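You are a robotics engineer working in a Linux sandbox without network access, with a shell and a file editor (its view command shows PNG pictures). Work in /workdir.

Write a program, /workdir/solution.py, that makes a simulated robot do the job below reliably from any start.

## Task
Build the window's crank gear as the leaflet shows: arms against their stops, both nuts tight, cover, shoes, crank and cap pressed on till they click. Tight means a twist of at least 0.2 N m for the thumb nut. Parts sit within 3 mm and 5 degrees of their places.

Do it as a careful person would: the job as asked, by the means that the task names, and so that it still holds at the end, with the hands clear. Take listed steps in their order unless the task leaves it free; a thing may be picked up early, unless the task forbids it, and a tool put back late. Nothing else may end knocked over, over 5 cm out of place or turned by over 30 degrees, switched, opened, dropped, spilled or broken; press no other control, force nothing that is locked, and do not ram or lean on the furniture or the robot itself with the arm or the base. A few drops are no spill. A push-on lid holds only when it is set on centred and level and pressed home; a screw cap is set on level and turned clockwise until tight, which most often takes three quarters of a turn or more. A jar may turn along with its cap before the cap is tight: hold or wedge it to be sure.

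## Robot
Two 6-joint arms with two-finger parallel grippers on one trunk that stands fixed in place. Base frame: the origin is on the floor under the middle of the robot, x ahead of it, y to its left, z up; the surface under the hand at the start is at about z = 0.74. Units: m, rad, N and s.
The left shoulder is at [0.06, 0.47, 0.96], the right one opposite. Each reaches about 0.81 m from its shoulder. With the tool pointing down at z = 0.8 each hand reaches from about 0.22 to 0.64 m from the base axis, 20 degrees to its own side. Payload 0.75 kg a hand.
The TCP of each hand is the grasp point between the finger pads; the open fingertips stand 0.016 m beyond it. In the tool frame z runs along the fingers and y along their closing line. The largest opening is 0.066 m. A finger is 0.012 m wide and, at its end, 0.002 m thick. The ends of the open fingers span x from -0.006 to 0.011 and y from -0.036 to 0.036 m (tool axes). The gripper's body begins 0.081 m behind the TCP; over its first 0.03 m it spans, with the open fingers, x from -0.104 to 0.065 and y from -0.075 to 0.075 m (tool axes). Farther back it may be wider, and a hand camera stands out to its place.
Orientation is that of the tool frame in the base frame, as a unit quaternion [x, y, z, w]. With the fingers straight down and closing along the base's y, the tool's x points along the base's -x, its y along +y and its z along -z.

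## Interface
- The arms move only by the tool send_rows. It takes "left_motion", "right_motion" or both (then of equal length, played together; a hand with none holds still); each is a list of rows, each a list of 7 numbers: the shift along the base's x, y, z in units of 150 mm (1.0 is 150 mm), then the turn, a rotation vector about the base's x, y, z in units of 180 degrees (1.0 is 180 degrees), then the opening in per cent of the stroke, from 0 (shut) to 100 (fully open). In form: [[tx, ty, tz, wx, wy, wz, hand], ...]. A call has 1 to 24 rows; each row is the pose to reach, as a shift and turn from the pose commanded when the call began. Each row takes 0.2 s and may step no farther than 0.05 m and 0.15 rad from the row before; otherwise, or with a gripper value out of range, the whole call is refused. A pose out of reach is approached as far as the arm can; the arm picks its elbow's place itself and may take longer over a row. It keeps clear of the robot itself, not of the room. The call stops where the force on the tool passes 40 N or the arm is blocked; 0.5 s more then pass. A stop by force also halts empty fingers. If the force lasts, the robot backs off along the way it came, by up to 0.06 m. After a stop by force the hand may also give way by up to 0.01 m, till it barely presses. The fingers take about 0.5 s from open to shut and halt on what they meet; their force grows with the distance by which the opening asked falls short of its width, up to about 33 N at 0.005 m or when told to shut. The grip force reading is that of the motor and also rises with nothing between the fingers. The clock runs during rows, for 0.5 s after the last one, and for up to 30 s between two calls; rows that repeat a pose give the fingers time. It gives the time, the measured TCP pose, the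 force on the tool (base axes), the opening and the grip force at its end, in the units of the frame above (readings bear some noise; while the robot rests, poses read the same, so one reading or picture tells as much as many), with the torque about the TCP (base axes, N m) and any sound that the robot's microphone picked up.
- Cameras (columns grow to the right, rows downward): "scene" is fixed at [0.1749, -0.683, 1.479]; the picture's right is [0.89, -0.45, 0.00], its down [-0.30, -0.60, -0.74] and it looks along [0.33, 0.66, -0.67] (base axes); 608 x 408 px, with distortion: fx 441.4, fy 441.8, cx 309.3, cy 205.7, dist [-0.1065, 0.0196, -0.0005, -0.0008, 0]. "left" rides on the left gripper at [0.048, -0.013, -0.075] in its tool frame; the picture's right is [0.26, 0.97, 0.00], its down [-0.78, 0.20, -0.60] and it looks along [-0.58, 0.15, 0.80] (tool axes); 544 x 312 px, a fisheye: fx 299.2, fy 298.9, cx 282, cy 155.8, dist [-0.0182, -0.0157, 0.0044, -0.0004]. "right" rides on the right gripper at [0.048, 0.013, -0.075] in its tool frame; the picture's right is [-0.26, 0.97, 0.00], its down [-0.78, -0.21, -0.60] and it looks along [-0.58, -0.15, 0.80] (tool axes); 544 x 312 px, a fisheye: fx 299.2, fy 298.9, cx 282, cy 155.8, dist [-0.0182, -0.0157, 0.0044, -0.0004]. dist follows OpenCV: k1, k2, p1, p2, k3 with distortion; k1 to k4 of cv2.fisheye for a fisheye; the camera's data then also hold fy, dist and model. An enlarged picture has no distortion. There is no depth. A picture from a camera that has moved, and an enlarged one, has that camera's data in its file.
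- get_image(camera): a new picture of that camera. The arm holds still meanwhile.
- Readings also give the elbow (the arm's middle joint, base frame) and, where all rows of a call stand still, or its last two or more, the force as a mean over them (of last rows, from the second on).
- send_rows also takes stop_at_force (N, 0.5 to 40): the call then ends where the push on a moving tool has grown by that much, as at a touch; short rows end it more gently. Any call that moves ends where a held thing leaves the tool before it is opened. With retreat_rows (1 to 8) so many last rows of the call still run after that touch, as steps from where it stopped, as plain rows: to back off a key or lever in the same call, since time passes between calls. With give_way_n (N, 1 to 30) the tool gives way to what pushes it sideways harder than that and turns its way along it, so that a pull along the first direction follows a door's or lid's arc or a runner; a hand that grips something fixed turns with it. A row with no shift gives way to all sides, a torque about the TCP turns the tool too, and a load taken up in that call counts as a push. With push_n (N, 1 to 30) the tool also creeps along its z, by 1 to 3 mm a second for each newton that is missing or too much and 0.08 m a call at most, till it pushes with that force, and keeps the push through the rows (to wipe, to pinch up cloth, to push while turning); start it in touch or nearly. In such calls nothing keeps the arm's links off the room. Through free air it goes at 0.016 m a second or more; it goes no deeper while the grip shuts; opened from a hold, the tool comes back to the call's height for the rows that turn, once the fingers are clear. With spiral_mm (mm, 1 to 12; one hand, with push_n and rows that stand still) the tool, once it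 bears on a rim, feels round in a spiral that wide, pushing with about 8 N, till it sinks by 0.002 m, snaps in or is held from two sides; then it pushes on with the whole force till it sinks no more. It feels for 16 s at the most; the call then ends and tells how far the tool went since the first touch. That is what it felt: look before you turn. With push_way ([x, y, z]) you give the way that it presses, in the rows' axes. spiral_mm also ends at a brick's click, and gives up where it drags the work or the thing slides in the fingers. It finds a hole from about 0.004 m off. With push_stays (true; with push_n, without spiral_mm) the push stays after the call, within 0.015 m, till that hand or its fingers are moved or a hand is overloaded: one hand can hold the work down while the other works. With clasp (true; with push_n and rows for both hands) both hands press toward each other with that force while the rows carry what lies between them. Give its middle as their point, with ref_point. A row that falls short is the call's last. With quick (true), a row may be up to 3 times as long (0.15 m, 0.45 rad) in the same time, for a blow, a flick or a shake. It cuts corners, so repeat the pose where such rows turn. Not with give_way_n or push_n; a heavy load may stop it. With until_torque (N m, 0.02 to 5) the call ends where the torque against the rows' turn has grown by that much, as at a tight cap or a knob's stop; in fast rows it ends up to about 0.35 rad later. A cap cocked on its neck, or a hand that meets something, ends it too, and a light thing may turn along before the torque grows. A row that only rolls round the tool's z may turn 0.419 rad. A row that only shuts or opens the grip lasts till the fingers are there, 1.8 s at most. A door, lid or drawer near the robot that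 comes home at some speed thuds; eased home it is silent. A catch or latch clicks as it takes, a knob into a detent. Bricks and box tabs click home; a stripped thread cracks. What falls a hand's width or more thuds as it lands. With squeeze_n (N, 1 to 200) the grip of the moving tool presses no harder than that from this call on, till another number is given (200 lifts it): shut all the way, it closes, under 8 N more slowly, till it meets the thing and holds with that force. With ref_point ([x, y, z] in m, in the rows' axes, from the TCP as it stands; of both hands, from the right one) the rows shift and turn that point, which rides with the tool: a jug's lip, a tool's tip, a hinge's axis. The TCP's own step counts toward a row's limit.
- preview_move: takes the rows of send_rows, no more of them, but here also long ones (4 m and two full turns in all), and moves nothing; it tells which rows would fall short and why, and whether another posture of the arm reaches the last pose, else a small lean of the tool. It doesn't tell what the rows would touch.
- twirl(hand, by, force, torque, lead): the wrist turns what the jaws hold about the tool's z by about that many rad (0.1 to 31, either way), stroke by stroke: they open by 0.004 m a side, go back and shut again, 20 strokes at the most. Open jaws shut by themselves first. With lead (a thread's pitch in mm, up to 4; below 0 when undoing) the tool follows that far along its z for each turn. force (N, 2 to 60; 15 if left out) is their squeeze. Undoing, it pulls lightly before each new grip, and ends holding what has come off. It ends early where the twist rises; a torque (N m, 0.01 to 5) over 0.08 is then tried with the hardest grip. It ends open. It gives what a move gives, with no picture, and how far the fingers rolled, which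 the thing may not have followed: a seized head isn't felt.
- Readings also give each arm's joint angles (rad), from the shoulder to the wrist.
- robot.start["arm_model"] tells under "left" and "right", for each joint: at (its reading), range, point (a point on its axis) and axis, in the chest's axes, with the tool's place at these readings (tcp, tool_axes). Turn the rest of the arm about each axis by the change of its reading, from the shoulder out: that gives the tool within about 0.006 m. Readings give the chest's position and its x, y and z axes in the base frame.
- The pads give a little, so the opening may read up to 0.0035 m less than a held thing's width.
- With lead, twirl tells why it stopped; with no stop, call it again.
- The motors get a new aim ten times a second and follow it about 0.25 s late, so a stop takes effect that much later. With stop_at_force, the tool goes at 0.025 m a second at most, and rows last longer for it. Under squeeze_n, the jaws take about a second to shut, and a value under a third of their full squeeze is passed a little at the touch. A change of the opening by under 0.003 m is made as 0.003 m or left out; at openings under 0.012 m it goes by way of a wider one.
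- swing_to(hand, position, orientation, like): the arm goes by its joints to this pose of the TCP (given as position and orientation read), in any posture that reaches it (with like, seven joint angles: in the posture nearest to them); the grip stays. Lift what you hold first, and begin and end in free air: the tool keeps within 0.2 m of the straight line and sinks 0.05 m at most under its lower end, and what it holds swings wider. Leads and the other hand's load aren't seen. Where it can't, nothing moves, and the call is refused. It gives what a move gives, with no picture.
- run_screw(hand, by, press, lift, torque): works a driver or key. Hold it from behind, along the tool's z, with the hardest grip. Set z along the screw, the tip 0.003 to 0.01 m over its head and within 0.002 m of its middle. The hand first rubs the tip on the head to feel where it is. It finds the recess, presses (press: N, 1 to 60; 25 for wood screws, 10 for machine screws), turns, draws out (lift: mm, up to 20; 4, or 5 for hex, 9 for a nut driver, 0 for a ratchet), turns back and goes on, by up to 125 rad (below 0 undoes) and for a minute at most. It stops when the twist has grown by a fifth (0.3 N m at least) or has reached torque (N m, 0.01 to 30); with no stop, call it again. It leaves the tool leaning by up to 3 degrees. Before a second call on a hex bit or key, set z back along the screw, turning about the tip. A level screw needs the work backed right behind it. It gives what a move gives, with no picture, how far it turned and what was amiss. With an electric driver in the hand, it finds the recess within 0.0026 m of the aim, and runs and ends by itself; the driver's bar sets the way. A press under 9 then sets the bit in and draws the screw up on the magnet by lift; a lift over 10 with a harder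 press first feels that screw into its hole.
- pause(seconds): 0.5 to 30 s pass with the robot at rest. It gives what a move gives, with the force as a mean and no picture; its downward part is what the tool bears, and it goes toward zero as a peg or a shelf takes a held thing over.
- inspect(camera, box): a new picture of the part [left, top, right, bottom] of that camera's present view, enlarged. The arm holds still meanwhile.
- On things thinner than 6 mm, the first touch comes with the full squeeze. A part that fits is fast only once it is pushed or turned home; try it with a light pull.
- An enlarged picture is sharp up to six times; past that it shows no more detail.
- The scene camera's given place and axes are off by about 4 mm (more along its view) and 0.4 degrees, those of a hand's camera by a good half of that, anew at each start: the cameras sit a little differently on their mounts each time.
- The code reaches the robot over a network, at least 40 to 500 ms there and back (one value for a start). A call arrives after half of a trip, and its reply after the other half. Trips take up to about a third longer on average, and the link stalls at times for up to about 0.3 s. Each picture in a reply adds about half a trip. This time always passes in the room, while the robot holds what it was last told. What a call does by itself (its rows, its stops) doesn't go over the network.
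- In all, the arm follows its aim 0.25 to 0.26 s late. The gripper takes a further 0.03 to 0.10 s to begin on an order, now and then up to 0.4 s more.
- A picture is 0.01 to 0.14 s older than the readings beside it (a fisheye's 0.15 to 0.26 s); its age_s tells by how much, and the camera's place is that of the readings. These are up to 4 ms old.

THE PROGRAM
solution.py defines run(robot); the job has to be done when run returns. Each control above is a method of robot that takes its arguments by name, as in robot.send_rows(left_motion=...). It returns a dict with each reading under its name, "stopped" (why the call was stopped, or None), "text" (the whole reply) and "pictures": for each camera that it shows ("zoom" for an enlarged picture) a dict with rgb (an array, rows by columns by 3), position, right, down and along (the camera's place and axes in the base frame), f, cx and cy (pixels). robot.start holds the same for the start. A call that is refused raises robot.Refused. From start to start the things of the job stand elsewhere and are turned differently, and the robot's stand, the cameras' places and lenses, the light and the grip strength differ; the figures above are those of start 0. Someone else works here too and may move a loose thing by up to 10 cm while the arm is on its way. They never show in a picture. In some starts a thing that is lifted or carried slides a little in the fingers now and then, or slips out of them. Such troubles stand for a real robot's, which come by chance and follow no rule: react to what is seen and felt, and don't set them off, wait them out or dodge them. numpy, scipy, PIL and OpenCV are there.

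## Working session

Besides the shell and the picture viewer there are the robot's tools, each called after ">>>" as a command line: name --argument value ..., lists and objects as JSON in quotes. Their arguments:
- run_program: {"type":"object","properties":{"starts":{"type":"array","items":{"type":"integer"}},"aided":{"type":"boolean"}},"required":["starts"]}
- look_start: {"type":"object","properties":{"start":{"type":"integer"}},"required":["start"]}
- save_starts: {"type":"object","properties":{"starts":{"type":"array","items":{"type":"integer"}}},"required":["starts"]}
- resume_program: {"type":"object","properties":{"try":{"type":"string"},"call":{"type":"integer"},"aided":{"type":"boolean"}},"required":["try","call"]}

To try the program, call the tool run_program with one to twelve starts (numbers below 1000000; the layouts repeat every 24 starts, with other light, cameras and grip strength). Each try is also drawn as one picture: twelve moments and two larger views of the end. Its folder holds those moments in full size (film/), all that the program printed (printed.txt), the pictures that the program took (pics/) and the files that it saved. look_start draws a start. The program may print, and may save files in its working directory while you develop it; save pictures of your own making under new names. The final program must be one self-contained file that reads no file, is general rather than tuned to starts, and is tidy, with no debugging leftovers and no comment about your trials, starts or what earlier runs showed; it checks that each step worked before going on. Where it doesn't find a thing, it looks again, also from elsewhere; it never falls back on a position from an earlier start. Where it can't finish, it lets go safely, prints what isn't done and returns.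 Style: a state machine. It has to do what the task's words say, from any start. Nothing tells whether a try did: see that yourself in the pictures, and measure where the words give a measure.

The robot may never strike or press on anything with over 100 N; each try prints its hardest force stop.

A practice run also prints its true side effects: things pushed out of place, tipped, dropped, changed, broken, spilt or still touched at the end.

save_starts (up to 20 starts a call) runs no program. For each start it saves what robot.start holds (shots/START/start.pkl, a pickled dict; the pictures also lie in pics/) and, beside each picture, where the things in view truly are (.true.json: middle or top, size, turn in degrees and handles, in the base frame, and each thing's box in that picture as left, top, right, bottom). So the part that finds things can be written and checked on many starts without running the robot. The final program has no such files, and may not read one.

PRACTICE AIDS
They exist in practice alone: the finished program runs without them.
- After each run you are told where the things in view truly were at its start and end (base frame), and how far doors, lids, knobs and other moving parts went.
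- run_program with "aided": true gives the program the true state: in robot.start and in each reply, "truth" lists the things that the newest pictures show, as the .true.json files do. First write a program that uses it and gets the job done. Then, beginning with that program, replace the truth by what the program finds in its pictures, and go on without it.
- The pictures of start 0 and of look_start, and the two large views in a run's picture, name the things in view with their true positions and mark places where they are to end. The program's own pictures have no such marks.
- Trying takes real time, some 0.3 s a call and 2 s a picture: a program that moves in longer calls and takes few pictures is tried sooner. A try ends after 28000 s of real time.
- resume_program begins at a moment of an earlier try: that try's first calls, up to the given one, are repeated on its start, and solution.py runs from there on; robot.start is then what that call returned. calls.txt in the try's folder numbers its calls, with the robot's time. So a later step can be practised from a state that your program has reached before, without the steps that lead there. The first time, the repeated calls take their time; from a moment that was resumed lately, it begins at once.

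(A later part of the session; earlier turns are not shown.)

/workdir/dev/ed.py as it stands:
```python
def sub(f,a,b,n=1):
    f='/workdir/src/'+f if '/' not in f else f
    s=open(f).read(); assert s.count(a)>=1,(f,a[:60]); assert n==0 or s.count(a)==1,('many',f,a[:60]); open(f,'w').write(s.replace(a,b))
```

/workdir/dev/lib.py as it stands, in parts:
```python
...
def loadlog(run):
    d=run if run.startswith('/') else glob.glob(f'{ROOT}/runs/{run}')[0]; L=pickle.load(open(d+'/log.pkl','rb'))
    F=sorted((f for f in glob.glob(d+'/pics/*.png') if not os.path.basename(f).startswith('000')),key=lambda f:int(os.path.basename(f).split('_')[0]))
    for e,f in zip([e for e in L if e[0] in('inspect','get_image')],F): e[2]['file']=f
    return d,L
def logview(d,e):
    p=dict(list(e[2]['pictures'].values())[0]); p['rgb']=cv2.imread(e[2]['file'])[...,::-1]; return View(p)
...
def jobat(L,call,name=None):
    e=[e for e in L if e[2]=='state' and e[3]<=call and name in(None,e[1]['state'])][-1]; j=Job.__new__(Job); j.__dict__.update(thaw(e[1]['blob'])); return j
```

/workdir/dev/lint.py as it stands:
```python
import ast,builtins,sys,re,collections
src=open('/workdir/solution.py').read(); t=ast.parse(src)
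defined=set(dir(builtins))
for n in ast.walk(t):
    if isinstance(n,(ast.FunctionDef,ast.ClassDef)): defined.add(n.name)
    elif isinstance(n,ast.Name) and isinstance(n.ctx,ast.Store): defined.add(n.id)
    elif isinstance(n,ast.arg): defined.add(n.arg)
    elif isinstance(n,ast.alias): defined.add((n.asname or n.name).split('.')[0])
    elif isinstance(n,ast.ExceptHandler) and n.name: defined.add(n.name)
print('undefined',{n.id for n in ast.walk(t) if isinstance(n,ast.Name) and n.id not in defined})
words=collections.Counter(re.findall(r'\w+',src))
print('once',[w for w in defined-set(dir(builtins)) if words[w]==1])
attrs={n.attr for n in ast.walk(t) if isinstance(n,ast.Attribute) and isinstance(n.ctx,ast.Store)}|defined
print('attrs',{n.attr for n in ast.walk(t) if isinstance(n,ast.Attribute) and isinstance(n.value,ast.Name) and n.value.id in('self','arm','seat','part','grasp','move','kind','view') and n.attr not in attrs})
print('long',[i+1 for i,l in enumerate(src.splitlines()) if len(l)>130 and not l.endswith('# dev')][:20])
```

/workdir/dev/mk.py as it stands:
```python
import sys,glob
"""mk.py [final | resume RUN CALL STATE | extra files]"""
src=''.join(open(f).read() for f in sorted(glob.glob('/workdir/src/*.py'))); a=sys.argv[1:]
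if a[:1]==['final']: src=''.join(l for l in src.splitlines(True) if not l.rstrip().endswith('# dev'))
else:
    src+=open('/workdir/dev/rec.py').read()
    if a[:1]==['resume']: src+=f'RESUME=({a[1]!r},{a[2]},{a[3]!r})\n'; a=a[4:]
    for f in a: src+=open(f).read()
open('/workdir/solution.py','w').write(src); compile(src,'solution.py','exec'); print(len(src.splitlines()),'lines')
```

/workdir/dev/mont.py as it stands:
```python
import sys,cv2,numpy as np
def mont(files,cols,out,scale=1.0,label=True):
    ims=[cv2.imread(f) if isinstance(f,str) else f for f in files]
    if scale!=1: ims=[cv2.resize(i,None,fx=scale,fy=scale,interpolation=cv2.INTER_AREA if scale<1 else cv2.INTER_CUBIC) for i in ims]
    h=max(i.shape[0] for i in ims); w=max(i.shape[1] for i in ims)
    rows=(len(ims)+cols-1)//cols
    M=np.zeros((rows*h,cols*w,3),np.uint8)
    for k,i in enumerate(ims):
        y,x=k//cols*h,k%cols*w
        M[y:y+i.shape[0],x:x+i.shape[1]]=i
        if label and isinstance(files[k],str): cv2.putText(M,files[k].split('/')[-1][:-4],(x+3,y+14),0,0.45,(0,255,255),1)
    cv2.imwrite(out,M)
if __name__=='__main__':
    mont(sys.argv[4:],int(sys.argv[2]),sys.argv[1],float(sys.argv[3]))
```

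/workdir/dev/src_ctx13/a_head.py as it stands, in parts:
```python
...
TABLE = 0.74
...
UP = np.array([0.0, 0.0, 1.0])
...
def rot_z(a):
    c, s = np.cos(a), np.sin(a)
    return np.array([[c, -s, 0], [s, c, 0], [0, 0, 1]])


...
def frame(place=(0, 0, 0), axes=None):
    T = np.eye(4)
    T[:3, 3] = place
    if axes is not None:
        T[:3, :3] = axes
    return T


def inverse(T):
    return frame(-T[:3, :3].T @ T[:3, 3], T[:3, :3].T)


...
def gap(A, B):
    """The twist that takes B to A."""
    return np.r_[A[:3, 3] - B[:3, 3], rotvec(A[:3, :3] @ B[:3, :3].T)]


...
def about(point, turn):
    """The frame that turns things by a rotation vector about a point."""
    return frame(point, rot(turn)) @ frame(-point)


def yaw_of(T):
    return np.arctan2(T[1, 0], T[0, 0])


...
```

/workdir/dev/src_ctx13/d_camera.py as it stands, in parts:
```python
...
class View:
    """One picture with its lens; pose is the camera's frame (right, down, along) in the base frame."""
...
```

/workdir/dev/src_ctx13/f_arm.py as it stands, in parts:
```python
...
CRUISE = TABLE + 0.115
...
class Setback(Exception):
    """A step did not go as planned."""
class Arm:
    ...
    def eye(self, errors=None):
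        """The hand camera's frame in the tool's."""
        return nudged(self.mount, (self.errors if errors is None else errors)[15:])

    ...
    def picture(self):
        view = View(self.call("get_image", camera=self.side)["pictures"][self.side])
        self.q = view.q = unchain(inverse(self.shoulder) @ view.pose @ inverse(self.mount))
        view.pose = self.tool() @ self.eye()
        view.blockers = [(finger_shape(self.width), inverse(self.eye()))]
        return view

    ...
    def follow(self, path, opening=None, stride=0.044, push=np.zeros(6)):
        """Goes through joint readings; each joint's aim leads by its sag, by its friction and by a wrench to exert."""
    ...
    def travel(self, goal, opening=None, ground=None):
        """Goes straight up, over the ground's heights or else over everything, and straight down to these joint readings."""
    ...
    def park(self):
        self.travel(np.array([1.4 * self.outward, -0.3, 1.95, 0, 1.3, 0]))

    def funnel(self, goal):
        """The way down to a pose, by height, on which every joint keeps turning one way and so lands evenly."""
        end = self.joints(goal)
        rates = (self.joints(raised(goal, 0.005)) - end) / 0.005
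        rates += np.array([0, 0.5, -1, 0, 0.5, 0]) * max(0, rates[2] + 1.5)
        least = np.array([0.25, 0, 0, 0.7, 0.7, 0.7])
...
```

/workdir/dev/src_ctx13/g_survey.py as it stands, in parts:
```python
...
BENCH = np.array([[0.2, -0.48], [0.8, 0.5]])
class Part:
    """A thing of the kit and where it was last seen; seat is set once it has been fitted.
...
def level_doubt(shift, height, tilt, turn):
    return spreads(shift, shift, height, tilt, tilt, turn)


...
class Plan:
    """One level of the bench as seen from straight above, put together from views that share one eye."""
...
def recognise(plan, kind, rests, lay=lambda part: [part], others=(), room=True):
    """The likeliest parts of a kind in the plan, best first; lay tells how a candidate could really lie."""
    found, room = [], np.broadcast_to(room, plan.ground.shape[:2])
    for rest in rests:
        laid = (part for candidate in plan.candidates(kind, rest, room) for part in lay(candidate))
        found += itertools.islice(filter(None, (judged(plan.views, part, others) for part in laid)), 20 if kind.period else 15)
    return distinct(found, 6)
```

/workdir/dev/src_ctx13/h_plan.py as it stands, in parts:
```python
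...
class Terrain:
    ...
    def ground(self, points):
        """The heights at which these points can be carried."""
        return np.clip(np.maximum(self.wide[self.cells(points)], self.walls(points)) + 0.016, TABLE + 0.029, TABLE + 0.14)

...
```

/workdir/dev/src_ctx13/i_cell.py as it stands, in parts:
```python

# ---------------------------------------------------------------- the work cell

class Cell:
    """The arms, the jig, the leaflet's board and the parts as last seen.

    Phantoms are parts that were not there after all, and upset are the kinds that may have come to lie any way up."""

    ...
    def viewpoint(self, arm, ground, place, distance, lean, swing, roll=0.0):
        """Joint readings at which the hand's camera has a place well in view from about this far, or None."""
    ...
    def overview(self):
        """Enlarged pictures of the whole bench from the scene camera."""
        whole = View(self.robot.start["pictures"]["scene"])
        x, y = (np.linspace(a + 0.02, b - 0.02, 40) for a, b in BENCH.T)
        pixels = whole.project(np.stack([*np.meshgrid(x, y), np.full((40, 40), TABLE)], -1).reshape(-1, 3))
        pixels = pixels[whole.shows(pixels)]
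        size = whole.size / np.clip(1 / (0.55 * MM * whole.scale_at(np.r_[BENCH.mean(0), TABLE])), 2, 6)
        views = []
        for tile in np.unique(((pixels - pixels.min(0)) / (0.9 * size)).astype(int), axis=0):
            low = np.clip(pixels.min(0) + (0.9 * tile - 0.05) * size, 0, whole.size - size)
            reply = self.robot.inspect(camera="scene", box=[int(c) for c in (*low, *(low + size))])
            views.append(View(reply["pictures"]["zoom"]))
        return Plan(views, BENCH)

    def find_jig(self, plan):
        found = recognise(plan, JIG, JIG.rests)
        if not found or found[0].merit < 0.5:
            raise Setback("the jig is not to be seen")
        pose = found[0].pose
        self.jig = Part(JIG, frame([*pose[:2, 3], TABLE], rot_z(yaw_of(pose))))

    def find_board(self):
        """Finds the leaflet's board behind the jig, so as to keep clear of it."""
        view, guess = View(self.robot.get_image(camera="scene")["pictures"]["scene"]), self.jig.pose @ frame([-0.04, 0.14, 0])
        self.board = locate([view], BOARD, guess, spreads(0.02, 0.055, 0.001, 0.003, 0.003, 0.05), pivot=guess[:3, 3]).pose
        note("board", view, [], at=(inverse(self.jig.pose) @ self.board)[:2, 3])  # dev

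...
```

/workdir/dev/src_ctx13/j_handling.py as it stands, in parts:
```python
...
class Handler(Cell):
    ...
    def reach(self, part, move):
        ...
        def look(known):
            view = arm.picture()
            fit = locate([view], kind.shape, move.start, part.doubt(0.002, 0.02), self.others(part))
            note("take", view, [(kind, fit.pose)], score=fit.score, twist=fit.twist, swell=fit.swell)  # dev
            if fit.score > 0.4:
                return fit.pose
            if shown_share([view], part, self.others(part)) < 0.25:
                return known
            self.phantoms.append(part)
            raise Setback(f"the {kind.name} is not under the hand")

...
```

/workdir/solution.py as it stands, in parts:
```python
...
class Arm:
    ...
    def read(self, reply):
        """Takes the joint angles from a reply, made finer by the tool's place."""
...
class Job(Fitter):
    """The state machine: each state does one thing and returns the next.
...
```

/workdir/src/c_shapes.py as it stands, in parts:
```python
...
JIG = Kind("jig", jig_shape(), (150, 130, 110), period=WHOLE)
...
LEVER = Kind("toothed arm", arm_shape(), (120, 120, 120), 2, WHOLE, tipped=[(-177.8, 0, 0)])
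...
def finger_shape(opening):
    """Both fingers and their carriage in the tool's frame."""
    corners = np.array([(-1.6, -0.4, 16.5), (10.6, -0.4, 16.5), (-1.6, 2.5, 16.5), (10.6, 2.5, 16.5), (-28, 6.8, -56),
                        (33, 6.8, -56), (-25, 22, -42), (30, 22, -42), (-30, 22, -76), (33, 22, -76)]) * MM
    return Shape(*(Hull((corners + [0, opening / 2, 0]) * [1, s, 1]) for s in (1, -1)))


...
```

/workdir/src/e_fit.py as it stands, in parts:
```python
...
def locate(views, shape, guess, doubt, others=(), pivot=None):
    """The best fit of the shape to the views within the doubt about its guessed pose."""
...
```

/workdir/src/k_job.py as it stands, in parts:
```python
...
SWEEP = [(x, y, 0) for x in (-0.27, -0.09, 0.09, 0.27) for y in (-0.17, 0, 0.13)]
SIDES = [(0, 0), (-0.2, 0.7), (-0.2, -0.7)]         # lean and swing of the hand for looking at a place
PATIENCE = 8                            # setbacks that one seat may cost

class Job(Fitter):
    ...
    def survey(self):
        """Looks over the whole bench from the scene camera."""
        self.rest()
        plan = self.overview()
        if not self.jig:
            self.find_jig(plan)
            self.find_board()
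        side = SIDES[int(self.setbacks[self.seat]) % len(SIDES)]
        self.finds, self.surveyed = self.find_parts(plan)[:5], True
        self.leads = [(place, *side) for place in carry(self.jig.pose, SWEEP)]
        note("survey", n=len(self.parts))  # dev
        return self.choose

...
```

```bash
cd /workdir; n=$(grep -n "kind=top plate" runs/031_start115/notes.txt | grep "=====" | cut -d: -f1 | tr '\n' ' '); echo $n; a=$(echo $n | cut -d' ' -f1); sed -n "$((a+8)),$((a+75))p" runs/031_start115/notes.txt | cut -c1-150; echo; sed -n 56,100p runs/031_start119/notes.txt | cut -c1-150
```

```text
384 488
512 @fit
514 891s sight 
514 891s study score=0.71 twist=[0.0 -0.5 -0.8 2.7 -3.8 -2.4] lscore=0.71 width=[6.5]
516 893s sight 
516 893s study score=0.77 twist=[0.0 -0.5 -0.8 3.2 -4.2 -2.2] lscore=0.77 width=[6.5]
516 893s guide score=0 twist=[0.0 0.0 0.0 0.0 0.0 0.0] count=0 aside=[0.0 0.0 72.0]
521 902s peck spot=[0.0 0.0] was=[-1.3 1.0 -3.4] now=[0.2 1.4 -2.3] force=[3.5 2.0 0.1]
521 902s down planned=42.3m off=[0.2 1.4 42.5 0.9 0.4 2.3] force=[3.5 2.0 0.1]
522 903s down planned=38.8m off=[1.1 0.3 42.7 4.2 -6.2 2.9] force=[1.0 0.8 0.8]
524 905s sight 
524 905s study score=0.74 twist=[0.0 -0.5 -0.8 2.6 -3.4 -0.8] lscore=0.74 width=[6.5]
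524 905s guide score=0 twist=[0.0 0.0 0.0 0.0 0.0 0.0] count=0 aside=[0.0 0.0 72.0]
529 914s peck spot=[0.0 0.0] was=[-1.2 1.0 -4.1] now=[-0.8 0.7 -4.0] force=[-0.7 -1.5 -0.5]
529 914s down planned=42.3m off=[-0.8 0.7 40.8 -0.6 0.6 -1.2] force=[-0.7 -1.5 -0.5]
530 915s down planned=38.8m off=[0.2 0.4 41.1 2.5 -3.7 -0.4] force=[-5.6 -3.6 0.0]
531 916s down planned=35.3m off=[1.0 -0.4 40.8 5.4 -8.5 1.1] force=[0.5 0.2 1.0]
533 918s sight 
533 918s study score=0.74 twist=[0.0 -0.5 -0.8 1.4 -4.0 -1.7] lscore=0.73 width=[6.5]
533 918s guide score=0 twist=[0.0 0.0 0.0 0.0 0.0 0.0] count=0 aside=[0.0 0.0 72.0]
538 927s peck spot=[0.0 0.0] was=[-0.9 -0.5 1.4] now=[0.3 0.1 -1.1] force=[-1.0 -0.6 -0.5]
539 929s peck spot=[0.0 0.0] was=[0.3 0.1 -1.1] now=[2.4 -0.6 -1.7] force=[-12.7 -7.3 -0.4]
541 931s sight 
541 931s study score=0.74 twist=[0.1 -0.5 -0.8 1.3 -1.5 -0.7] lscore=0.73 width=[6.5]
541 931s guide score=0 twist=[0.0 0.0 0.0 0.0 0.0 0.0] count=0 aside=[0.0 0.0 72.0]
546 940s peck spot=[-0.2 0.2] was=[-1.7 2.1 0.1] now=[0.8 0.3 0.2] force=[2.5 1.0 0.6]
547 941s peck spot=[-0.2 0.2] was=[0.8 0.3 0.2] now=[0.8 0.2 -2.0] force=[-6.9 -4.1 -0.6]
548 942s peck spot=[-0.2 0.2] was=[0.8 0.2 -2.0] now=[1.7 -1.0 -0.1] force=[-10.8 -6.0 -0.1]
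550 944s sight 
550 944s study score=0.73 twist=[0.1 -0.5 -0.8 0.7 -3.2 -0.8] lscore=0.73 width=[6.5]
550 944s guide score=0 twist=[0.0 0.0 0.0 0.0 0.0 0.0] count=0 aside=[0.0 0.0 72.0]
555 953s peck spot=[-0.5 0.0] was=[-0.2 -1.2 0.7] now=[0.2 -1.8 0.6] force=[1.4 0.2 -0.2]
556 954s peck spot=[-0.5 0.0] was=[0.2 -1.8 0.6] now=[0.7 -1.0 -1.7] force=[-12.0 -6.8 -0.4]
557 956s peck spot=[-0.5 0.0] was=[0.7 -1.0 -1.7] now=[2.0 -1.9 -0.1] force=[-12.4 -7.8 -0.7]
559 958s sight 
559 958s study score=0.70 twist=[0.1 -0.5 -0.8 0.2 0.1 -0.1] lscore=0.70 width=[6.5]
559 958s guide score=0 twist=[0.0 0.0 0.0 0.0 0.0 0.0] count=0 aside=[0.0 0.0 72.0]
564 966s peck spot=[-0.5 0.0] was=[-1.7 0.9 0.8] now=[-0.2 -0.1 -1.0] force=[2.3 0.2 -0.3]
565 968s peck spot=[-0.5 0.0] was=[-0.2 -0.1 -1.0] now=[1.0 -0.3 -0.7] force=[-6.4 -4.2 0.2]
566 969s peck spot=[-0.5 0.0] was=[1.0 -0.3 -0.7] now=[1.3 -0.1 -0.8] force=[-13.2 -7.9 -1.3]
568 971s sight 
568 971s study score=0.71 twist=[0.0 -0.5 -0.8 -0.5 -0.2 -0.6] lscore=0.71 width=[6.5]
568 971s guide score=0 twist=[0.0 0.0 0.0 0.0 0.0 0.0] count=0 aside=[0.0 0.0 72.0]
573 980s peck spot=[-0.8 0.0] was=[-1.0 0.1 1.4] now=[0.0 -0.3 -1.0] force=[-1.4 -2.0 0.8]
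574 981s peck spot=[-0.8 0.0] was=[0.0 -0.3 -1.0] now=[0.6 -0.8 -3.0] force=[-7.3 -3.7 0.0]
574 981s down planned=40.3m off=[0.6 -0.8 41.8 3.2 -3.1 1.7] force=[-7.3 -3.7 0.0]
575 983s down planned=36.8m off=[1.4 -0.2 40.1 2.7 -2.4 4.8] force=[-12.3 -6.7 -0.3]
576 984s down planned=33.3m off=[-0.1 1.1 29.3 0.6 0.3 -0.2] force=[-7.1 -4.3 -0.3]
577 986s down planned=29.8m off=[1.0 0.4 29.4 2.3 -4.0 -1.7] force=[1.4 1.2 0.6]
578 987s down planned=27.8m off=[0.8 0.7 27.7 2.2 -1.3 -2.0] force=[3.0 0.9 0.4]
579 987s sight 
579 987s study score=0.69 twist=[-0.1 -1.0 -0.5 -11.6 -33.1 -3.8] lscore=0.69 width=[6.5]
584 995s peck spot=[0.0 0.0] was=[0.2 0.1 1.0] now=[0.5 0.6 -0.0] force=[-11.9 -6.9 2.7]
585 997s peck spot=[0.0 0.0] was=[0.5 0.6 -0.0] now=[1.9 -3.1 1.0] force=[4.2 1.8 0.5]
586 997s sight 
586 997s study score=0.61 twist=[-0.0 -0.5 -0.8 3.3 -2.1 0.5] lscore=0.66 width=[6.5]
591 1006s peck spot=[-0.5 0.0] was=[-0.8 -0.7 -2.5] now=[0.5 -0.5 -3.1] force=[4.4 2.8 -0.5]
591 1006s down planned=14.3m off=[0.0 0.0 13.7 6.1 -2.0 -7.6] force=[4.4 2.8 -0.5]
592 1008s down planned=10.8m off=[0.0 -0.7 14.0 3.1 -1.4 -3.2] force=[-16.6 -12.2 2.4]
593 1010s down planned=7.3m off=[0.1 -0.4 6.8 1.3 0.9 -1.7] force=[-13.4 -8.2 1.2]
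594 1011s down planned=3.8m off=[0.1 -0.9 6.1 1.5 -0.5 -1.8] force=[2.0 0.3 2.1]
595 1013s down planned=0.3m off=[0.1 -0.8 5.6 2.0 0.1 -3.0] force=[-0.4 -1.4 3.9]
596 1013s sight score=0.88 twist=[-0.5 0.4 -0.6 -0.6 1.2 -0.3] count=96
596 1013s study score=0.65 twist=[0.0 -0.6 -0.9 -9.2 2.8 3.5] lscore=0.66 width=[6.5]
601 1022s peck spot=[0.0 0.0] was=[0.0 -1.2 2.3] now=[-0.3 -1.1 0.1] force=[-8.0 -4.1 1.1]
602 1024s peck spot=[0.0 0.0] was=[-0.3 -1.1 0.1] now=[0.1 -1.3 -1.6] force=[-13.1 -9.3 0.7]
603 1025s peck spot=[0.0 0.0] was=[0.1 -1.3 -1.6] now=[0.2 -1.4 -1.6] force=[-12.8 -8.9 2.3]
604 1027s peck spot=[0.0 0.0] was=[0.2 -1.4 -1.6] now=[0.2 -1.7 -2.4] force=[-15.5 -11.3 1.9]
604 1027s down planned=0.6m off=[0.0 0.0 3.3 -3.3 0.8 -1.4] force=[-15.5 -11.3 1.9]

46 349s review kind=toothed arm score=0.71 poorest=0.66 twist=[0.4 -0.5 0.1 -0.2 -0.6 -1.3]
46 349s review kind=shoe score=0.85 poorest=0.83 twist=[1.6 0.5 0.4 -0.6 -1.8 0.0]
46 349s scan found=[('shoe', 0.69), ('shoe', 0.67)]
46 @choose
46 @verify
48 359s spot score=0.85 poorest=0.82 twist=[-1.5 0.2 -0.2 -1.2 -1.7 -0.0] misfit=0.96 ev=[55, 42] flip=False
48 @choose
48 @pick
48 @look
50 366s spot score=0.80 poorest=0.79 twist=[-0.0 0.2 -0.2 -0.7 0.8 0.0] misfit=0.47 ev=[113] flip=False
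50 366s ===== kind=spacer ring moves=[('left', 8.3), ('mat', 0)] lean=39.98
50 @tow
53 374s take score=0.75 twist=[0.3 -0.3 0.5 -2.9 -0.6 -0.0] swell=0.5m
55 376s take score=0.67 twist=[0.0 -0.6 0.8 -2.0 -3.1 -0.0] swell=0.6m
60 382s take score=0.65 twist=[0.2 -0.8 0.5 -4.1 3.0 0.0] swell=0.1m
60 382s landed miss=[1.1 1.2 4.2]
65 390s take score=0.55 twist=[0.6 -1.0 0.6 -3.4 4.0 0.0] swell=-0.0m
65 390s landed miss=[1.9 -0.1 3.4]
70 398s take score=0.58 twist=[0.5 -0.9 0.7 -4.7 3.0 -0.0] swell=0.1m
70 398s landed miss=[1.9 0.8 3.0]
75 406s take score=0.58 twist=[0.6 -1.1 0.8 -3.2 3.0 0.0] swell=0.0m
75 406s landed miss=[2.3 1.0 2.7]
80 413s take score=0.61 twist=[0.6 -1.0 0.7 -3.4 4.6 0.0] swell=0.0m
80 413s landed miss=[1.0 0.7 3.2]
80 413s SETBACK text=the fingers do not get to the spacer ring
80 @recover
82 @choose
82 @search
85 422s scan found=[('spacer ring', 0.79), ('spacer ring', 0.58)]
85 @choose
85 @verify
87 429s spot score=0.82 poorest=0.79 twist=[0.6 0.1 -0.0 -1.3 -0.5 -0.0] misfit=0.51 ev=[116] flip=False
87 @choose
87 @pick
87 @look
89 436s spot score=0.84 poorest=0.82 twist=[-0.2 0.1 -0.3 -0.4 -1.4 0.0] misfit=0.26 ev=[120] flip=False
89 436s ===== kind=spacer ring moves=[('left', 9.4), ('mat', 0)] lean=36.23
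89 @tow
92 443s take score=0.78 twist=[0.1 -0.4 0.5 -1.8 -0.4 -0.0] swell=0.7m
94 445s take score=0.63 twist=[0.6 -0.6 0.8 -0.6 -0.4 -0.0] swell=0.5m
99 452s take score=0.51 twist=[0.4 -1.0 0.1 1.3 -0.3 0.0] swell=-0.4m
99 452s landed miss=[-1.5 0.7 0.1]
102 @choose
102 @pick
102 @look
```

```bash
sleep 45; cat /tmp/o1.txt; cd /workdir; cat src/e_fit.py | sed -n 50,110p
```

```text
031_start111 left [np.float64(0.48), np.float64(0.38), np.float64(0.37), np.float64(0.37), np.float64(0.44)] [ 7.78 19.57  5.24 -0.    0.01 59.2 ] 41.6
    facing = (normals @ COMPASS) ** 6 + 1e-9
    poorest = (weight @ facing / facing.sum(0)).min()
    return Fit(nudged(pivot, twist[:6]) @ inverse(pivot) @ guess, twist, np.linalg.inv(H), score, poorest, len(A))


def grain_of(image, blur):
    """Which way the edges of a picture run: doubled angles as vectors, at most 1 long."""
    soft = cv2.GaussianBlur(image, (0, 0), blur)
    gx, gy = cv2.Sobel(soft, -1, 1, 0) / 8, cv2.Sobel(soft, -1, 0, 1) / 8
    a, b, c = (gx * gx).mean(2), (gx * gy).mean(2), (gy * gy).mean(2)
    faint = (cv2.GaussianBlur(soft.mean(2), (0, 0), 4) + 12) * 0.08 / blur ** 1.5
    return np.dstack([a - c, 2 * b]) / (a + c + faint)[..., None]


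def doubled(normals):
    return np.stack([normals[..., 0] ** 2 - normals[..., 1] ** 2, 2 * normals[..., 0] * normals[..., 1]], -1)


def hunt(view, shape, guess, doubt, others, pivot):
    """The twists about the pivot, out to three times the doubt, at which the shape's edges lie best on the picture's."""
    P, T = view.outline(shape, guess, others, 120)
    if len(P) < 12:
        return []
    X, root = carry(guess, P) - pivot, np.linalg.cholesky(doubt)
    pixels, normals = view.trace(inverse(view.pose) @ guess, P, T)
    moves = np.array([(view.project(pivot + X + 1e-3 * (t[:3] + np.cross(t[3:], X))) - pixels).ravel() for t in root.T])
    ways, sizes, _ = np.linalg.svd(moves * 1e3 / np.sqrt(len(P)), full_matrices=False)
    cell = 2.5
    while np.prod(2 * (3 * sizes / cell).astype(int) + 1) > 25000:
        cell *= 1.1
    ticks = [np.arange(-int(3 * s / cell), int(3 * s / cell) + 1) * cell / s for s in np.maximum(sizes, 1e-6)]
    grid = np.stack(np.meshgrid(*ticks), -1).reshape(-1, 6)
    grid = grid[norm(grid) < 3.3]
    twists = grid @ (root @ ways).T
    pixels = view.project(pivot + twists[:, None, :3] + X @ Rotation.from_rotvec(-twists[:, 3:]).as_matrix())
    grain = sample(grain_of(view.tones, 0.5 * cell), pixels)
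    score = ((grain * doubled(normals)).sum(-1) * view.shows(pixels)).mean(1) - 0.003 * norm(grid) ** 2
    best = []
    while len(best) < 4 and score.max() > 0:
        best.append(np.argmax(score))
        score[norm((grid - grid[best[-1]]) * sizes) < 2.1 * cell] = 0
    return [(twists[i], cell) for i in best]


def locate(views, shape, guess, doubt, others=(), pivot=None):
    """The best fit of the shape to the views within the doubt about its guessed pose."""
    pivot = carry(guess, shape.middle) if pivot is None else pivot
    fits = []
    for twist, cell in hunt(views[-1], shape, guess, doubt, others, pivot) or [(np.zeros(6), 3)]:
        widths = [*(w for w in (9, 6, 4, 2.5) if w < 1.5 * cell), 1.6, 1.1, 1]
        fits.append(refine(views, shape, guess, doubt, others, pivot, widths, twist))
    return max(fits, key=lambda f: f.score - 0.002 * f.twist @ np.linalg.solve(doubt, f.twist))


def peaks(score, size):
    """Flat indices of the local maxima, best first."""
    score = score.astype(np.float32)
    tops = np.flatnonzero(score >= cv2.dilate(score, np.ones((size, size))))
    return tops[np.argsort(-score.ravel()[tops])]
```

```bash
cd /workdir/dev; pkill -f a_tmp.py; cat > a_tmp2.py <<'EOF'
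from ed import sub
sub('f_arm.py','''        self.travel(np.array([1.4 * self.outward, -0.3, 1.95, 0, 1.3, 0]))
''','''        self.travel(np.array([1.4 * self.outward, -0.3, 1.95, 0, 1.3, 0]))

    def stand_back(self, eye):
        """Swings the parked arm farther round where it could stand between an eye and the bench."""
        if eye[0] < 0.17 and eye[1] * self.outward > 0.3:
            self.follow([np.array([2.35 * self.outward, 0.3, 1.35, 0, 1.3, 0])])
''')
sub('i_cell.py','''        whole = View(self.robot.start["pictures"]["scene"])
''','''        whole = View(self.robot.start["pictures"]["scene"])
        for arm in self.arms:
            arm.stand_back(whole.pose[:3, 3])
''')
sub('i_cell.py','''    def find_jig(self, plan):
        found = recognise(plan, JIG, JIG.rests)
        if not found or found[0].merit < 0.5:
            raise Setback("the jig is not to be seen")
        pose = found[0].pose
        self.jig = Part(JIG, frame([*pose[:2, 3], TABLE], rot_z(yaw_of(pose))))
''','''    def glimpse_jig(self, arm, swing):
        """The jig's pose as a hand's camera shows it from above the bench."""
        arm.park()
        arm.travel(self.viewpoint(arm, lambda points: CRUISE, np.r_[BENCH.mean(0), TABLE], 0.3, 0.1, swing))
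        view = arm.picture()
        arm.park()
        return jig_in(view)

    def find_jig(self, plan, tries):
        """Finds the jig in the scene camera's plan, or else from a viewpoint that changes with each try."""
        found = [part.pose for part in recognise(plan, JIG, JIG.rests) if part.merit > 0.5]
        pose = found[0] if found else self.glimpse_jig(self.arms[tries % 2], 0.3 * SIDES[tries % len(SIDES)][1])
        self.jig = Part(JIG, frame([*pose[:2, 3], TABLE], rot_z(yaw_of(pose))))
''')
open('../src/g_survey.py','a').write('''

def jig_in(view):
    """The jig's pose in a picture by a camera whose own tilt is not well known."""
    plan = Plan([view], BENCH)
    candidates = plan.candidates(JIG, JIG.rests[0], np.ones(plan.ground.shape[:2], bool))[:6]
    fits = [locate([view], *part.body, level_doubt(0.005, 0.008, 0.06, 0.06)) for part in candidates]
    fit = max(fits, key=lambda f: f.score, default=None)
    print([round(float(f.score), 2) for f in fits])  # dev
    if not fit or fit.score < 0.55:
        raise Setback("the jig is not to be seen")
    return about(view.pose[:3, 3], np.cross(fit.pose[:3, 2], UP)) @ fit.pose
''')
sub('k_job.py','''            self.find_jig(plan)
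            self.find_board()
        side = SIDES[int(self.setbacks[self.seat]) % len(SIDES)]
''','''            self.find_jig(plan, tries)
            self.find_board()
        for arm in self.arms:
            arm.park()
        side = SIDES[tries % len(SIDES)]
''')
sub('k_job.py','''        plan = self.overview()
''','''        plan, tries = self.overview(), int(self.setbacks[self.seat])
''')
sub('k_job.py','''SIDES = [(0, 0), (-0.2, 0.7), (-0.2, -0.7)]         # lean and swing of the hand for looking at a place
''','')
sub('i_cell.py','''# ---------------------------------------------------------------- the work cell

''','''# ---------------------------------------------------------------- the work cell

SIDES = [(0, 0), (-0.2, 0.7), (-0.2, -0.7)]         # lean and swing of the hand for looking at a place


''')
sub('j_handling.py',"            if fit.score > 0.4:\n                return fit.pose\n            if shown_share","            if fit.score > (0.28 if kind is LEVER else 0.4):\n                return fit.pose\n            if shown_share")
EOF
python a_tmp2.py; cat > a_tmp.py <<'EOF'
from lib import *
for r in sys.argv[1:]:
    d,L=loadlog(r); J=jobat(L,60).jig; done=set()
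    for e in L:
        if e[0]=='get_image' and e[1]['camera'] in('left','right') and e[1]['camera'] not in done:
            done.add(e[1]['camera']); v=logview(d,e); j=jobat(L,4); arm=j.arms[e[1]['camera']=='right']
            v.blockers=[(finger_shape(0.066),inverse(arm.mount))]; t=time.time()
            try: print(r,arm.side,gap(jig_in(v),J.pose)*1000,round(time.time()-t),flush=True)
            except Setback as s: print(r,arm.side,s,flush=True)
EOF
(timeout 200 python a_tmp.py 031_start111 031_start115 > /tmp/o1.txt 2>&1 &) ; timeout 200 python a_tmp.py 031_start113 031_start116; cat /tmp/o1.txt
```

```text
[0.79, 0.79, 0.53, 0.39, 0.53, 0.38]
031_start113 right [-11.21  25.48  -1.42  -0.03  -0.04  77.67] 132
[0.81, 0.58, 0.57, 0.81, 0.58, 0.47]
031_start111 left [ 9.81 17.21  1.6  -0.    0.03 69.62] 130
```

```bash
cd /workdir; python dev/mk.py; cat >> solution.py <<'EOF'

_run=run
def run(robot):
    eye=robot.start['pictures']['scene']['position']
    _choose=Job.choose
    if eye[1]>0:
        _rec=recognise
        globals()['recognise']=lambda plan,kind,*a,**k: [] if kind is JIG else _rec(plan,kind,*a,**k)
        def choose(self): return self.finish if self.seats[3].done else _choose(self)
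    else:
        _ov=Job.overview
        def ov(self):
            p=_ov(self); self.arms[1].picture(); return p
        Job.overview=ov
        def choose(self):
            print(len(self.parts)); return self.finish if self.seats[0].done else _choose(self)
    Job.choose=choose
    _run(robot)
EOF
python -c "import ast;ast.parse(open('/workdir/solution.py').read())"
```

```text
2617 lines
```

>>> run_program --starts '[110,113]'

```text
start 110: the program ran to its end; ended at 320 s after 89 calls; force stops 0; side effects: none; picture: runs/032_start110/film.png
truly, at the start (base frame, m): pivot bushing middle [0.395, -0.022, 0.749], turned 31.0 degrees; toothed window arm middle [0.307, -0.313, 0.746], turned 83.0 degrees; spacer ring middle [0.633, -0.142, 0.744], turned -78.0 degrees; pivot bushing middle [0.689, 0.168, 0.749], turned -80.0 degrees; toothed window arm middle [0.407, -0.33, 0.746], turned -72.0 degrees; spacer ring middle [0.437, -0.178, 0.744], turned -75.0 degrees; bronze foot bearing middle [0.367, -0.211, 0.746], turned 16.0 degrees; pinion spindle middle [0.474, -0.054, 0.776], turned -114.0 degrees; gear top plate middle [0.326, 0.114, 0.748], turned -85.0 degrees; spindle collar middle [0.427, 0.206, 0.747], turned -169.0 degrees; track shoe middle [0.604, -0.287, 0.746], turned -106.0 degrees; thumb nut middle [0.415, 0.024, 0.747], turned -102.0 degrees; track shoe middle [0.501, -0.343, 0.746], turned -72.0 degrees; thumb nut middle [0.444, -0.114, 0.747], turned -4.0 degrees; gear cover middle [0.328, -0.099, 0.752], turned -90.0 degrees; spare window crank middle [0.48, 0.121, 0.75], turned -23.0 degrees
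truly, at the end (base frame, m): pivot bushing middle [0.395, -0.022, 0.749], turned 31.0 degrees; toothed window arm middle [0.307, -0.313, 0.746], turned 83.0 degrees; spacer ring middle [0.633, -0.142, 0.744], turned -78.0 degrees; pivot bushing middle [0.689, 0.168, 0.749], turned -80.0 degrees; spacer ring middle [0.437, -0.178, 0.744], turned -75.0 degrees; pinion spindle middle [0.474, -0.054, 0.776], turned -114.0 degrees; gear top plate middle [0.326, 0.114, 0.748], turned -85.0 degrees; spindle collar middle [0.427, 0.206, 0.747], turned -169.0 degrees; track shoe middle [0.604, -0.287, 0.746], turned -106.0 degrees; thumb nut middle [0.415, 0.024, 0.747], turned -102.0 degrees; track shoe middle [0.501, -0.343, 0.746], turned -72.0 degrees; thumb nut middle [0.444, -0.114, 0.747], turned -4.0 degrees; gear cover middle [0.328, -0.099, 0.752], turned -90.0 degrees; spare window crank middle [0.48, 0.121, 0.75], turned -23.0 degrees; crank cap middle [0.469, 0.045, 0.746], turned -13.0 degrees; slotted basket lid middle [0.355, -0.729, 0.751], turned -88.0 degrees
15
16
16
16
16
16
17
17
17
Not done: bushing, bushing, toothed arm, toothed arm, spacer ring, spacer ring, spindle, top plate, thumb nut, thumb nut, collar, cover, shoe, shoe, crank, cap

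start 113: the program ran to its end; ended at 905 s after 358 calls; force stops 0; side effects: none; picture: runs/032_start113/film.png
truly, at the start (base frame, m): pivot bushing middle [0.37, -0.008, 0.749], turned -25.0 degrees; toothed window arm middle [0.307, -0.168, 0.746], turned -81.0 degrees; spacer ring middle [0.422, -0.231, 0.744], turned -135.0 degrees; pivot bushing middle [0.468, 0.037, 0.749], turned 152.0 degrees; toothed window arm middle [0.404, -0.111, 0.746], turned -90.0 degrees; spacer ring middle [0.521, -0.213, 0.744], turned 28.0 degrees; bronze foot bearing middle [0.46, -0.11, 0.746], turned 93.0 degrees; pinion spindle middle [0.369, 0.203, 0.776], turned 23.0 degrees; gear top plate middle [0.324, 0.329, 0.748], turned 117.0 degrees; spindle collar middle [0.531, 0.26, 0.747], turned 15.0 degrees; track shoe middle [0.606, -0.142, 0.746], turned -52.0 degrees; thumb nut middle [0.397, 0.048, 0.747], turned -22.0 degrees; track shoe middle [0.641, -0.209, 0.746], turned 87.0 degrees; thumb nut middle [0.442, 0.101, 0.747], turned 164.0 degrees; gear cover middle [0.304, 0.077, 0.752], turned -91.0 degrees; spare window crank middle [0.454, 0.27, 0.75], turned 109.0 degrees
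truly, at the end (base frame, m): pivot bushing middle [0.553, 0.085, 0.771], turned -4.0 degrees; toothed window arm middle [0.307, -0.168, 0.746], turned -81.0 degrees; spacer ring middle [0.422, -0.231, 0.744], turned -135.0 degrees; pivot bushing middle [0.553, 0.037, 0.771], turned 138.0 degrees; toothed window arm middle [0.552, -0.01, 0.77], turned -90.0 degrees; spacer ring middle [0.521, -0.213, 0.744], turned 28.0 degrees; bronze foot bearing middle [0.516, 0.082, 0.758], turned 13.0 degrees; pinion spindle middle [0.369, 0.203, 0.776], turned 23.0 degrees; spindle collar middle [0.531, 0.26, 0.747], turned 15.0 degrees; track shoe middle [0.606, -0.142, 0.746], turned -52.0 degrees; thumb nut middle [0.397, 0.048, 0.747], turned -22.0 degrees; track shoe middle [0.641, -0.209, 0.746], turned 87.0 degrees; thumb nut middle [0.442, 0.101, 0.747], turned 164.0 degrees; gear cover middle [0.304, 0.077, 0.752], turned -91.0 degrees; spare window crank middle [0.454, 0.27, 0.75], turned 109.0 degrees; crank cap middle [0.443, 0.16, 0.746], turned 33.0 degrees
[0.82, 0.53, 0.4, 0.32, 0.25, 0.31]
the bearing does not go in
Not done: toothed arm, spacer ring, spacer ring, spindle, top plate, thumb nut, thumb nut, collar, cover, shoe, shoe, crank, cap
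```

View /workdir/runs/032_start110/film.png

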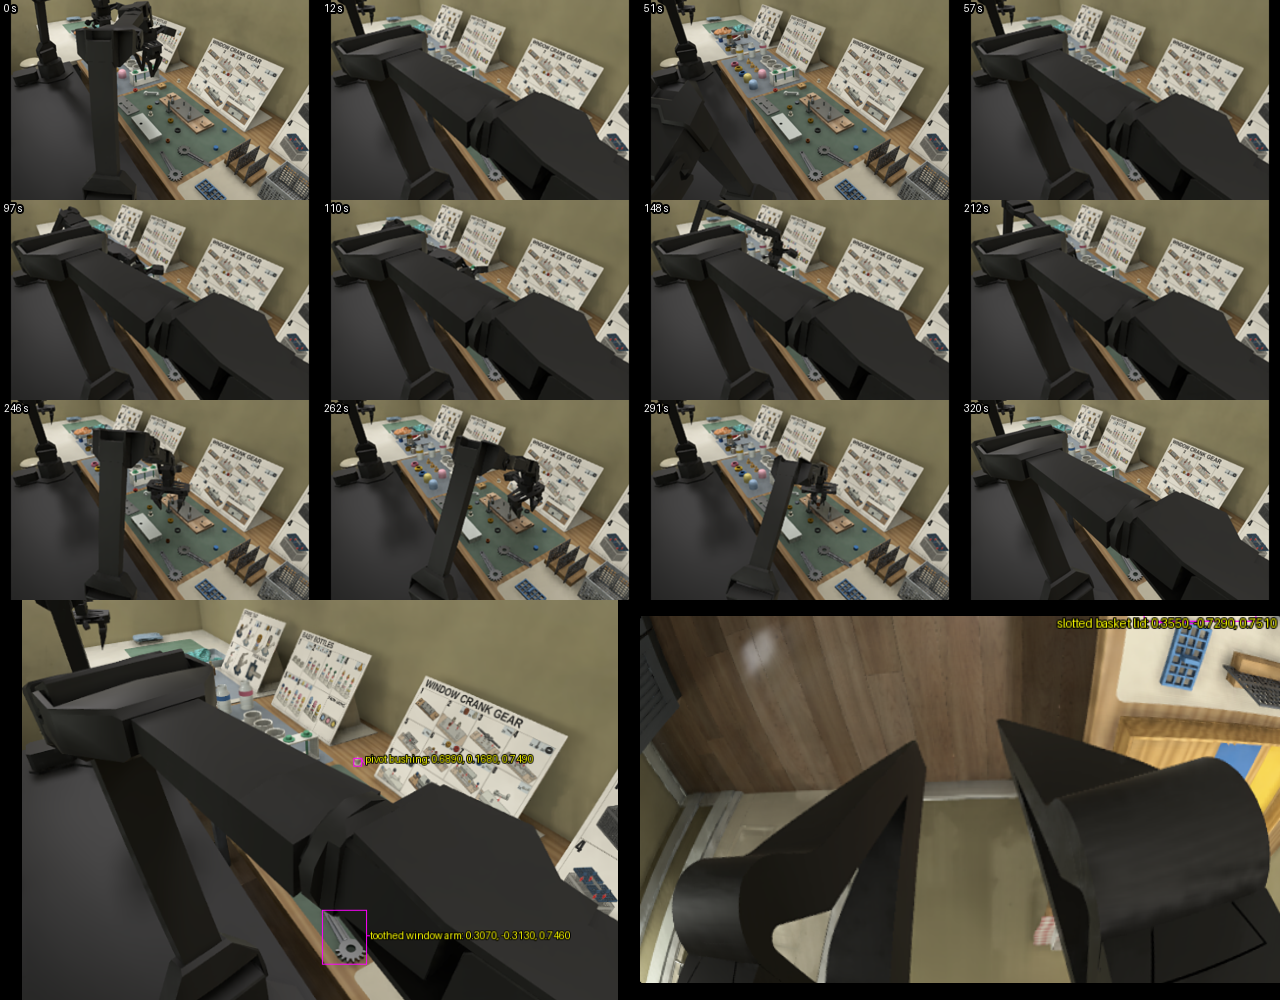

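```bash
cd /workdir; grep -n "event\|SETBACK\|survey" runs/032_start110/notes.txt runs/032_start113/notes.txt | cut -c1-200; sed -n 1,8p runs/032_start110/calls.txt; ls -l --time-style=full-iso runs/032_start110/log.pkl runs/032_start113/log.pkl runs/032_start11[03]/film.png | cut -c30-; ls runs/032_start110/pics | grep right
```

```text
runs/032_start110/notes.txt:2:4 @survey
runs/032_start110/notes.txt:4:22 57s survey n=15
runs/032_start113/notes.txt:2:4 @survey
runs/032_start113/notes.txt:4:27 73s survey n=16
runs/032_start113/notes.txt:126:182 562s SETBACK text=the bearing does not go in
1 0.8 s swing_to
2 6.2 s send_rows
3 7.1 s swing_to
4 12.4 s send_rows
5 15.7 s send_rows
6 15.9 s inspect
7 16.2 s inspect
8 16.5 s inspect
639 1970-01-01 00:00:00.000000000 +0000 runs/032_start110/film.png
967 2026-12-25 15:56:51.499280055 +0000 runs/032_start110/log.pkl
672 1970-01-01 00:00:00.000000000 +0000 runs/032_start113/film.png
399 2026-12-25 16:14:47.803325452 +0000 runs/032_start113/log.pkl
000_right.json
000_right.png
022_right.json
022_right.png
063_right.json
063_right.png
065_right.json
065_right.png
068_right.json
068_right.png
072_right.json
072_right.png
074_right.json
074_right.png
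077_right.json
077_right.png
079_right.json
079_right.png
085_right.json
085_right.png
088_right.json
088_right.png
090_right.json
090_right.png
093_right.json
093_right.png
105_right.json
105_right.png
```

```bash
cd /workdir; ps aux --sort=-%cpu | head -5 | cut -c1-150; uptime; for d in runs/031_start1* runs/032*; do echo $d $(stat -c '%w' $d/notes.txt | cut -c12-19) $(stat -c '%y' $d/log.pkl | cut -c12-19) $(grep -c " scan " $d/notes.txt); done; grep "@" runs/032_start113/notes.txt | cut -d@ -f2 | sort | uniq -c | sort -rn | head; grep "@" runs/032_start110/notes.txt | cut -d@ -f2 | sort | uniq -c | sort -rn | head -5
```

```text
USER       PID %CPU %MEM    VSZ   RSS TTY      STAT START   TIME COMMAND
root      9495  0.5  0.0      0     0 ?        I    07:40   2:41 [kdamond.0]
root         1  0.4  0.3  67312 15164 ?        S<Ll Dec24   5:17 /process_api --firecracker-init --addr 0.0.0.0:2024 --max-ws-buffer-size 32768 --bloc
root     16635  0.0  0.0      0     0 ?        I    16:14   0:00 [kworker/1:0-mm_percpu_wq]
 16:16:20 up 19:20,  0 users,  load average: 0.01, 0.06, 0.30
runs/031_start108 14:01:30 15:18:36 0
runs/031_start109 14:03:25 15:11:09 2
runs/031_start110 14:02:33 14:25:12 0
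runs/031_start111 14:02:29 15:24:48 1
runs/031_start112 14:01:29 15:13:36 0
runs/031_start113 14:02:32 15:25:50 8
runs/031_start114 14:03:26 15:19:03 6
runs/031_start115 14:03:24 15:21:58 1
runs/031_start116 14:01:30 15:23:03 1
runs/031_start117 14:03:21 15:09:25 1
runs/031_start118 14:02:30 15:27:45 12
runs/031_start119 14:01:30 15:17:02 11
runs/032_start110 15:47:58 15:56:51 4
runs/032_start113 15:48:00 16:14:47 8
     22 choose
      8 search
      5 pick
      5 look
      5 fit
      5 fetch
      4 verify
      4 check
      1 survey
      1 report
      9 choose
      4 search
      2 verify
      1 survey
      1 report
```

```bash
cd /workdir; python dev/mk.py final; python dev/lint.py; sed -n 1,95p solution.py; grep -n "#" solution.py | grep -v "^[0-9]*:# ---" | cut -c1-170; grep -n -i "start [0-9]\|trial\|debug\|note(\|checkpoint\|pickle\|open(" solution.py; cd dev; cat > a_tmp.py <<'EOF'
from lib import *
d,L=loadlog('031_start111'); j=jobat(L,4)
for arm in j.arms:
    for s in SIDES: print(arm.side,j.viewpoint(arm,lambda p:CRUISE,np.r_[BENCH.mean(0),TABLE],0.3,0.1,0.3*s[1]))
EOF
python a_tmp.py
```

```text
2524 lines
undefined set()
once []
attrs set()
long []
"""Builds the window crank gear of the leaflet with two arms."""
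import collections
import contextlib
import functools
import itertools
import re

import cv2
import numpy as np
from scipy.linalg import block_diag
from scipy.sparse.csgraph import dijkstra
from scipy.spatial import ConvexHull
from scipy.spatial.transform import Rotation

MM = 1e-3
TABLE = 0.74
MAT = 0.7 * MM                          # so much of a thing's foot is hidden in the mat
UP = np.array([0.0, 0.0, 1.0])


# ---------------------------------------------------------------- frames

def rot_y(a):
    c, s = np.cos(a), np.sin(a)
    return np.array([[c, 0, s], [0, 1, 0], [-s, 0, c]])


def rot_z(a):
    c, s = np.cos(a), np.sin(a)
    return np.array([[c, -s, 0], [s, c, 0], [0, 0, 1]])


def rot(vector):
    return cv2.Rodrigues(np.asarray(vector, float))[0]


def rotvec(matrix):
    return Rotation.from_matrix(matrix).as_rotvec()


def frame(place=(0, 0, 0), axes=None):
    T = np.eye(4)
    T[:3, 3] = place
    if axes is not None:
        T[:3, :3] = axes
    return T


def inverse(T):
    return frame(-T[:3, :3].T @ T[:3, 3], T[:3, :3].T)


def carry(T, points):
    return np.asarray(points, float) @ T[:3, :3].T + T[:3, 3]


def nudged(T, twist):
    """T shifted by twist[:3] and turned about its own origin by twist[3:], in its parent's axes."""
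    return frame(T[:3, 3] + twist[:3], rot(twist[3:]) @ T[:3, :3])


def gap(A, B):
    """The twist that takes B to A."""
    return np.r_[A[:3, 3] - B[:3, 3], rotvec(A[:3, :3] @ B[:3, :3].T)]


def raised(T, height):
    return frame(T[:3, 3] + UP * height, T[:3, :3])


def about(point, turn):
    """The frame that turns things by a rotation vector about a point."""
    return frame(point, rot(turn)) @ frame(-point)


def yaw_of(T):
    return np.arctan2(T[1, 0], T[0, 0])


def wrap(angle, period=2 * np.pi):
    return (angle + period / 2) % period - period / 2


def norm(v):
    return np.linalg.norm(v, axis=-1)


def unit(v):
    return v / (norm(v)[..., None] + 1e-12)


# ---------------------------------------------------------------- solids

SPACING = 1.37 * MM

17:MAT = 0.7 * MM                          # so much of a thing's foot is hidden in the mat
304:ARM_PIN, STOPPED = 110.1, 12.5           # the pin at the end of a toothed arm, and its y with the arm at its stop
663:TOE = np.array([6, 0, 15]) * MM         # where the line through the pads' contacts leaves the fingertips
664:SAG = np.array([0, -27, -10, 0, -6, 0]) * 1e-3          # rad by which a joint rests off its aim at full reach
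665:SLACK = np.array([5, 13.5, 7.5, 3, 3, 3]) * 1e-3        # rad by which a moving joint trails its aim
666:STIFFNESS = np.array([60, 230, 240, 35, 80, 20])        # N m per rad
733:    # joint offsets, bending under the arm's weight, the shoulder's place and the camera's place on the hand
1187:PINCH, CORNER = TOE - 3 * MM * UP, np.array([9, 0, 16]) * MM        # points between the fingertips
1534:SIDES = [(0, 0), (-0.2, 0.7), (-0.2, -0.7)]         # lean and swing of the hand for looking at a place
2005:PITCH, THREAD = 1.25 * MM, 7.5 * MM      # a thumb nut starts so high over its seat
2006:SNUG, TIGHT = 0.15, 0.3                  # N m beyond the arm's own friction
2167:PATIENCE = 8                            # setbacks that one seat may cost
2268:    # ------------------------------------------------------------ states
left [-0.9   0.53  1.43 -0.    1.19 -0.09]
left [-0.96  0.58  1.34 -0.    1.23 -0.36]
left [-0.82  0.5   1.47 -0.    1.17  0.19]
right [0.91 0.58 1.34 0.   1.22 0.08]
right [ 0.85  0.56  1.38 -0.    1.21 -0.19]
right [ 0.97  0.63  1.24 -0.    1.27  0.35]
```

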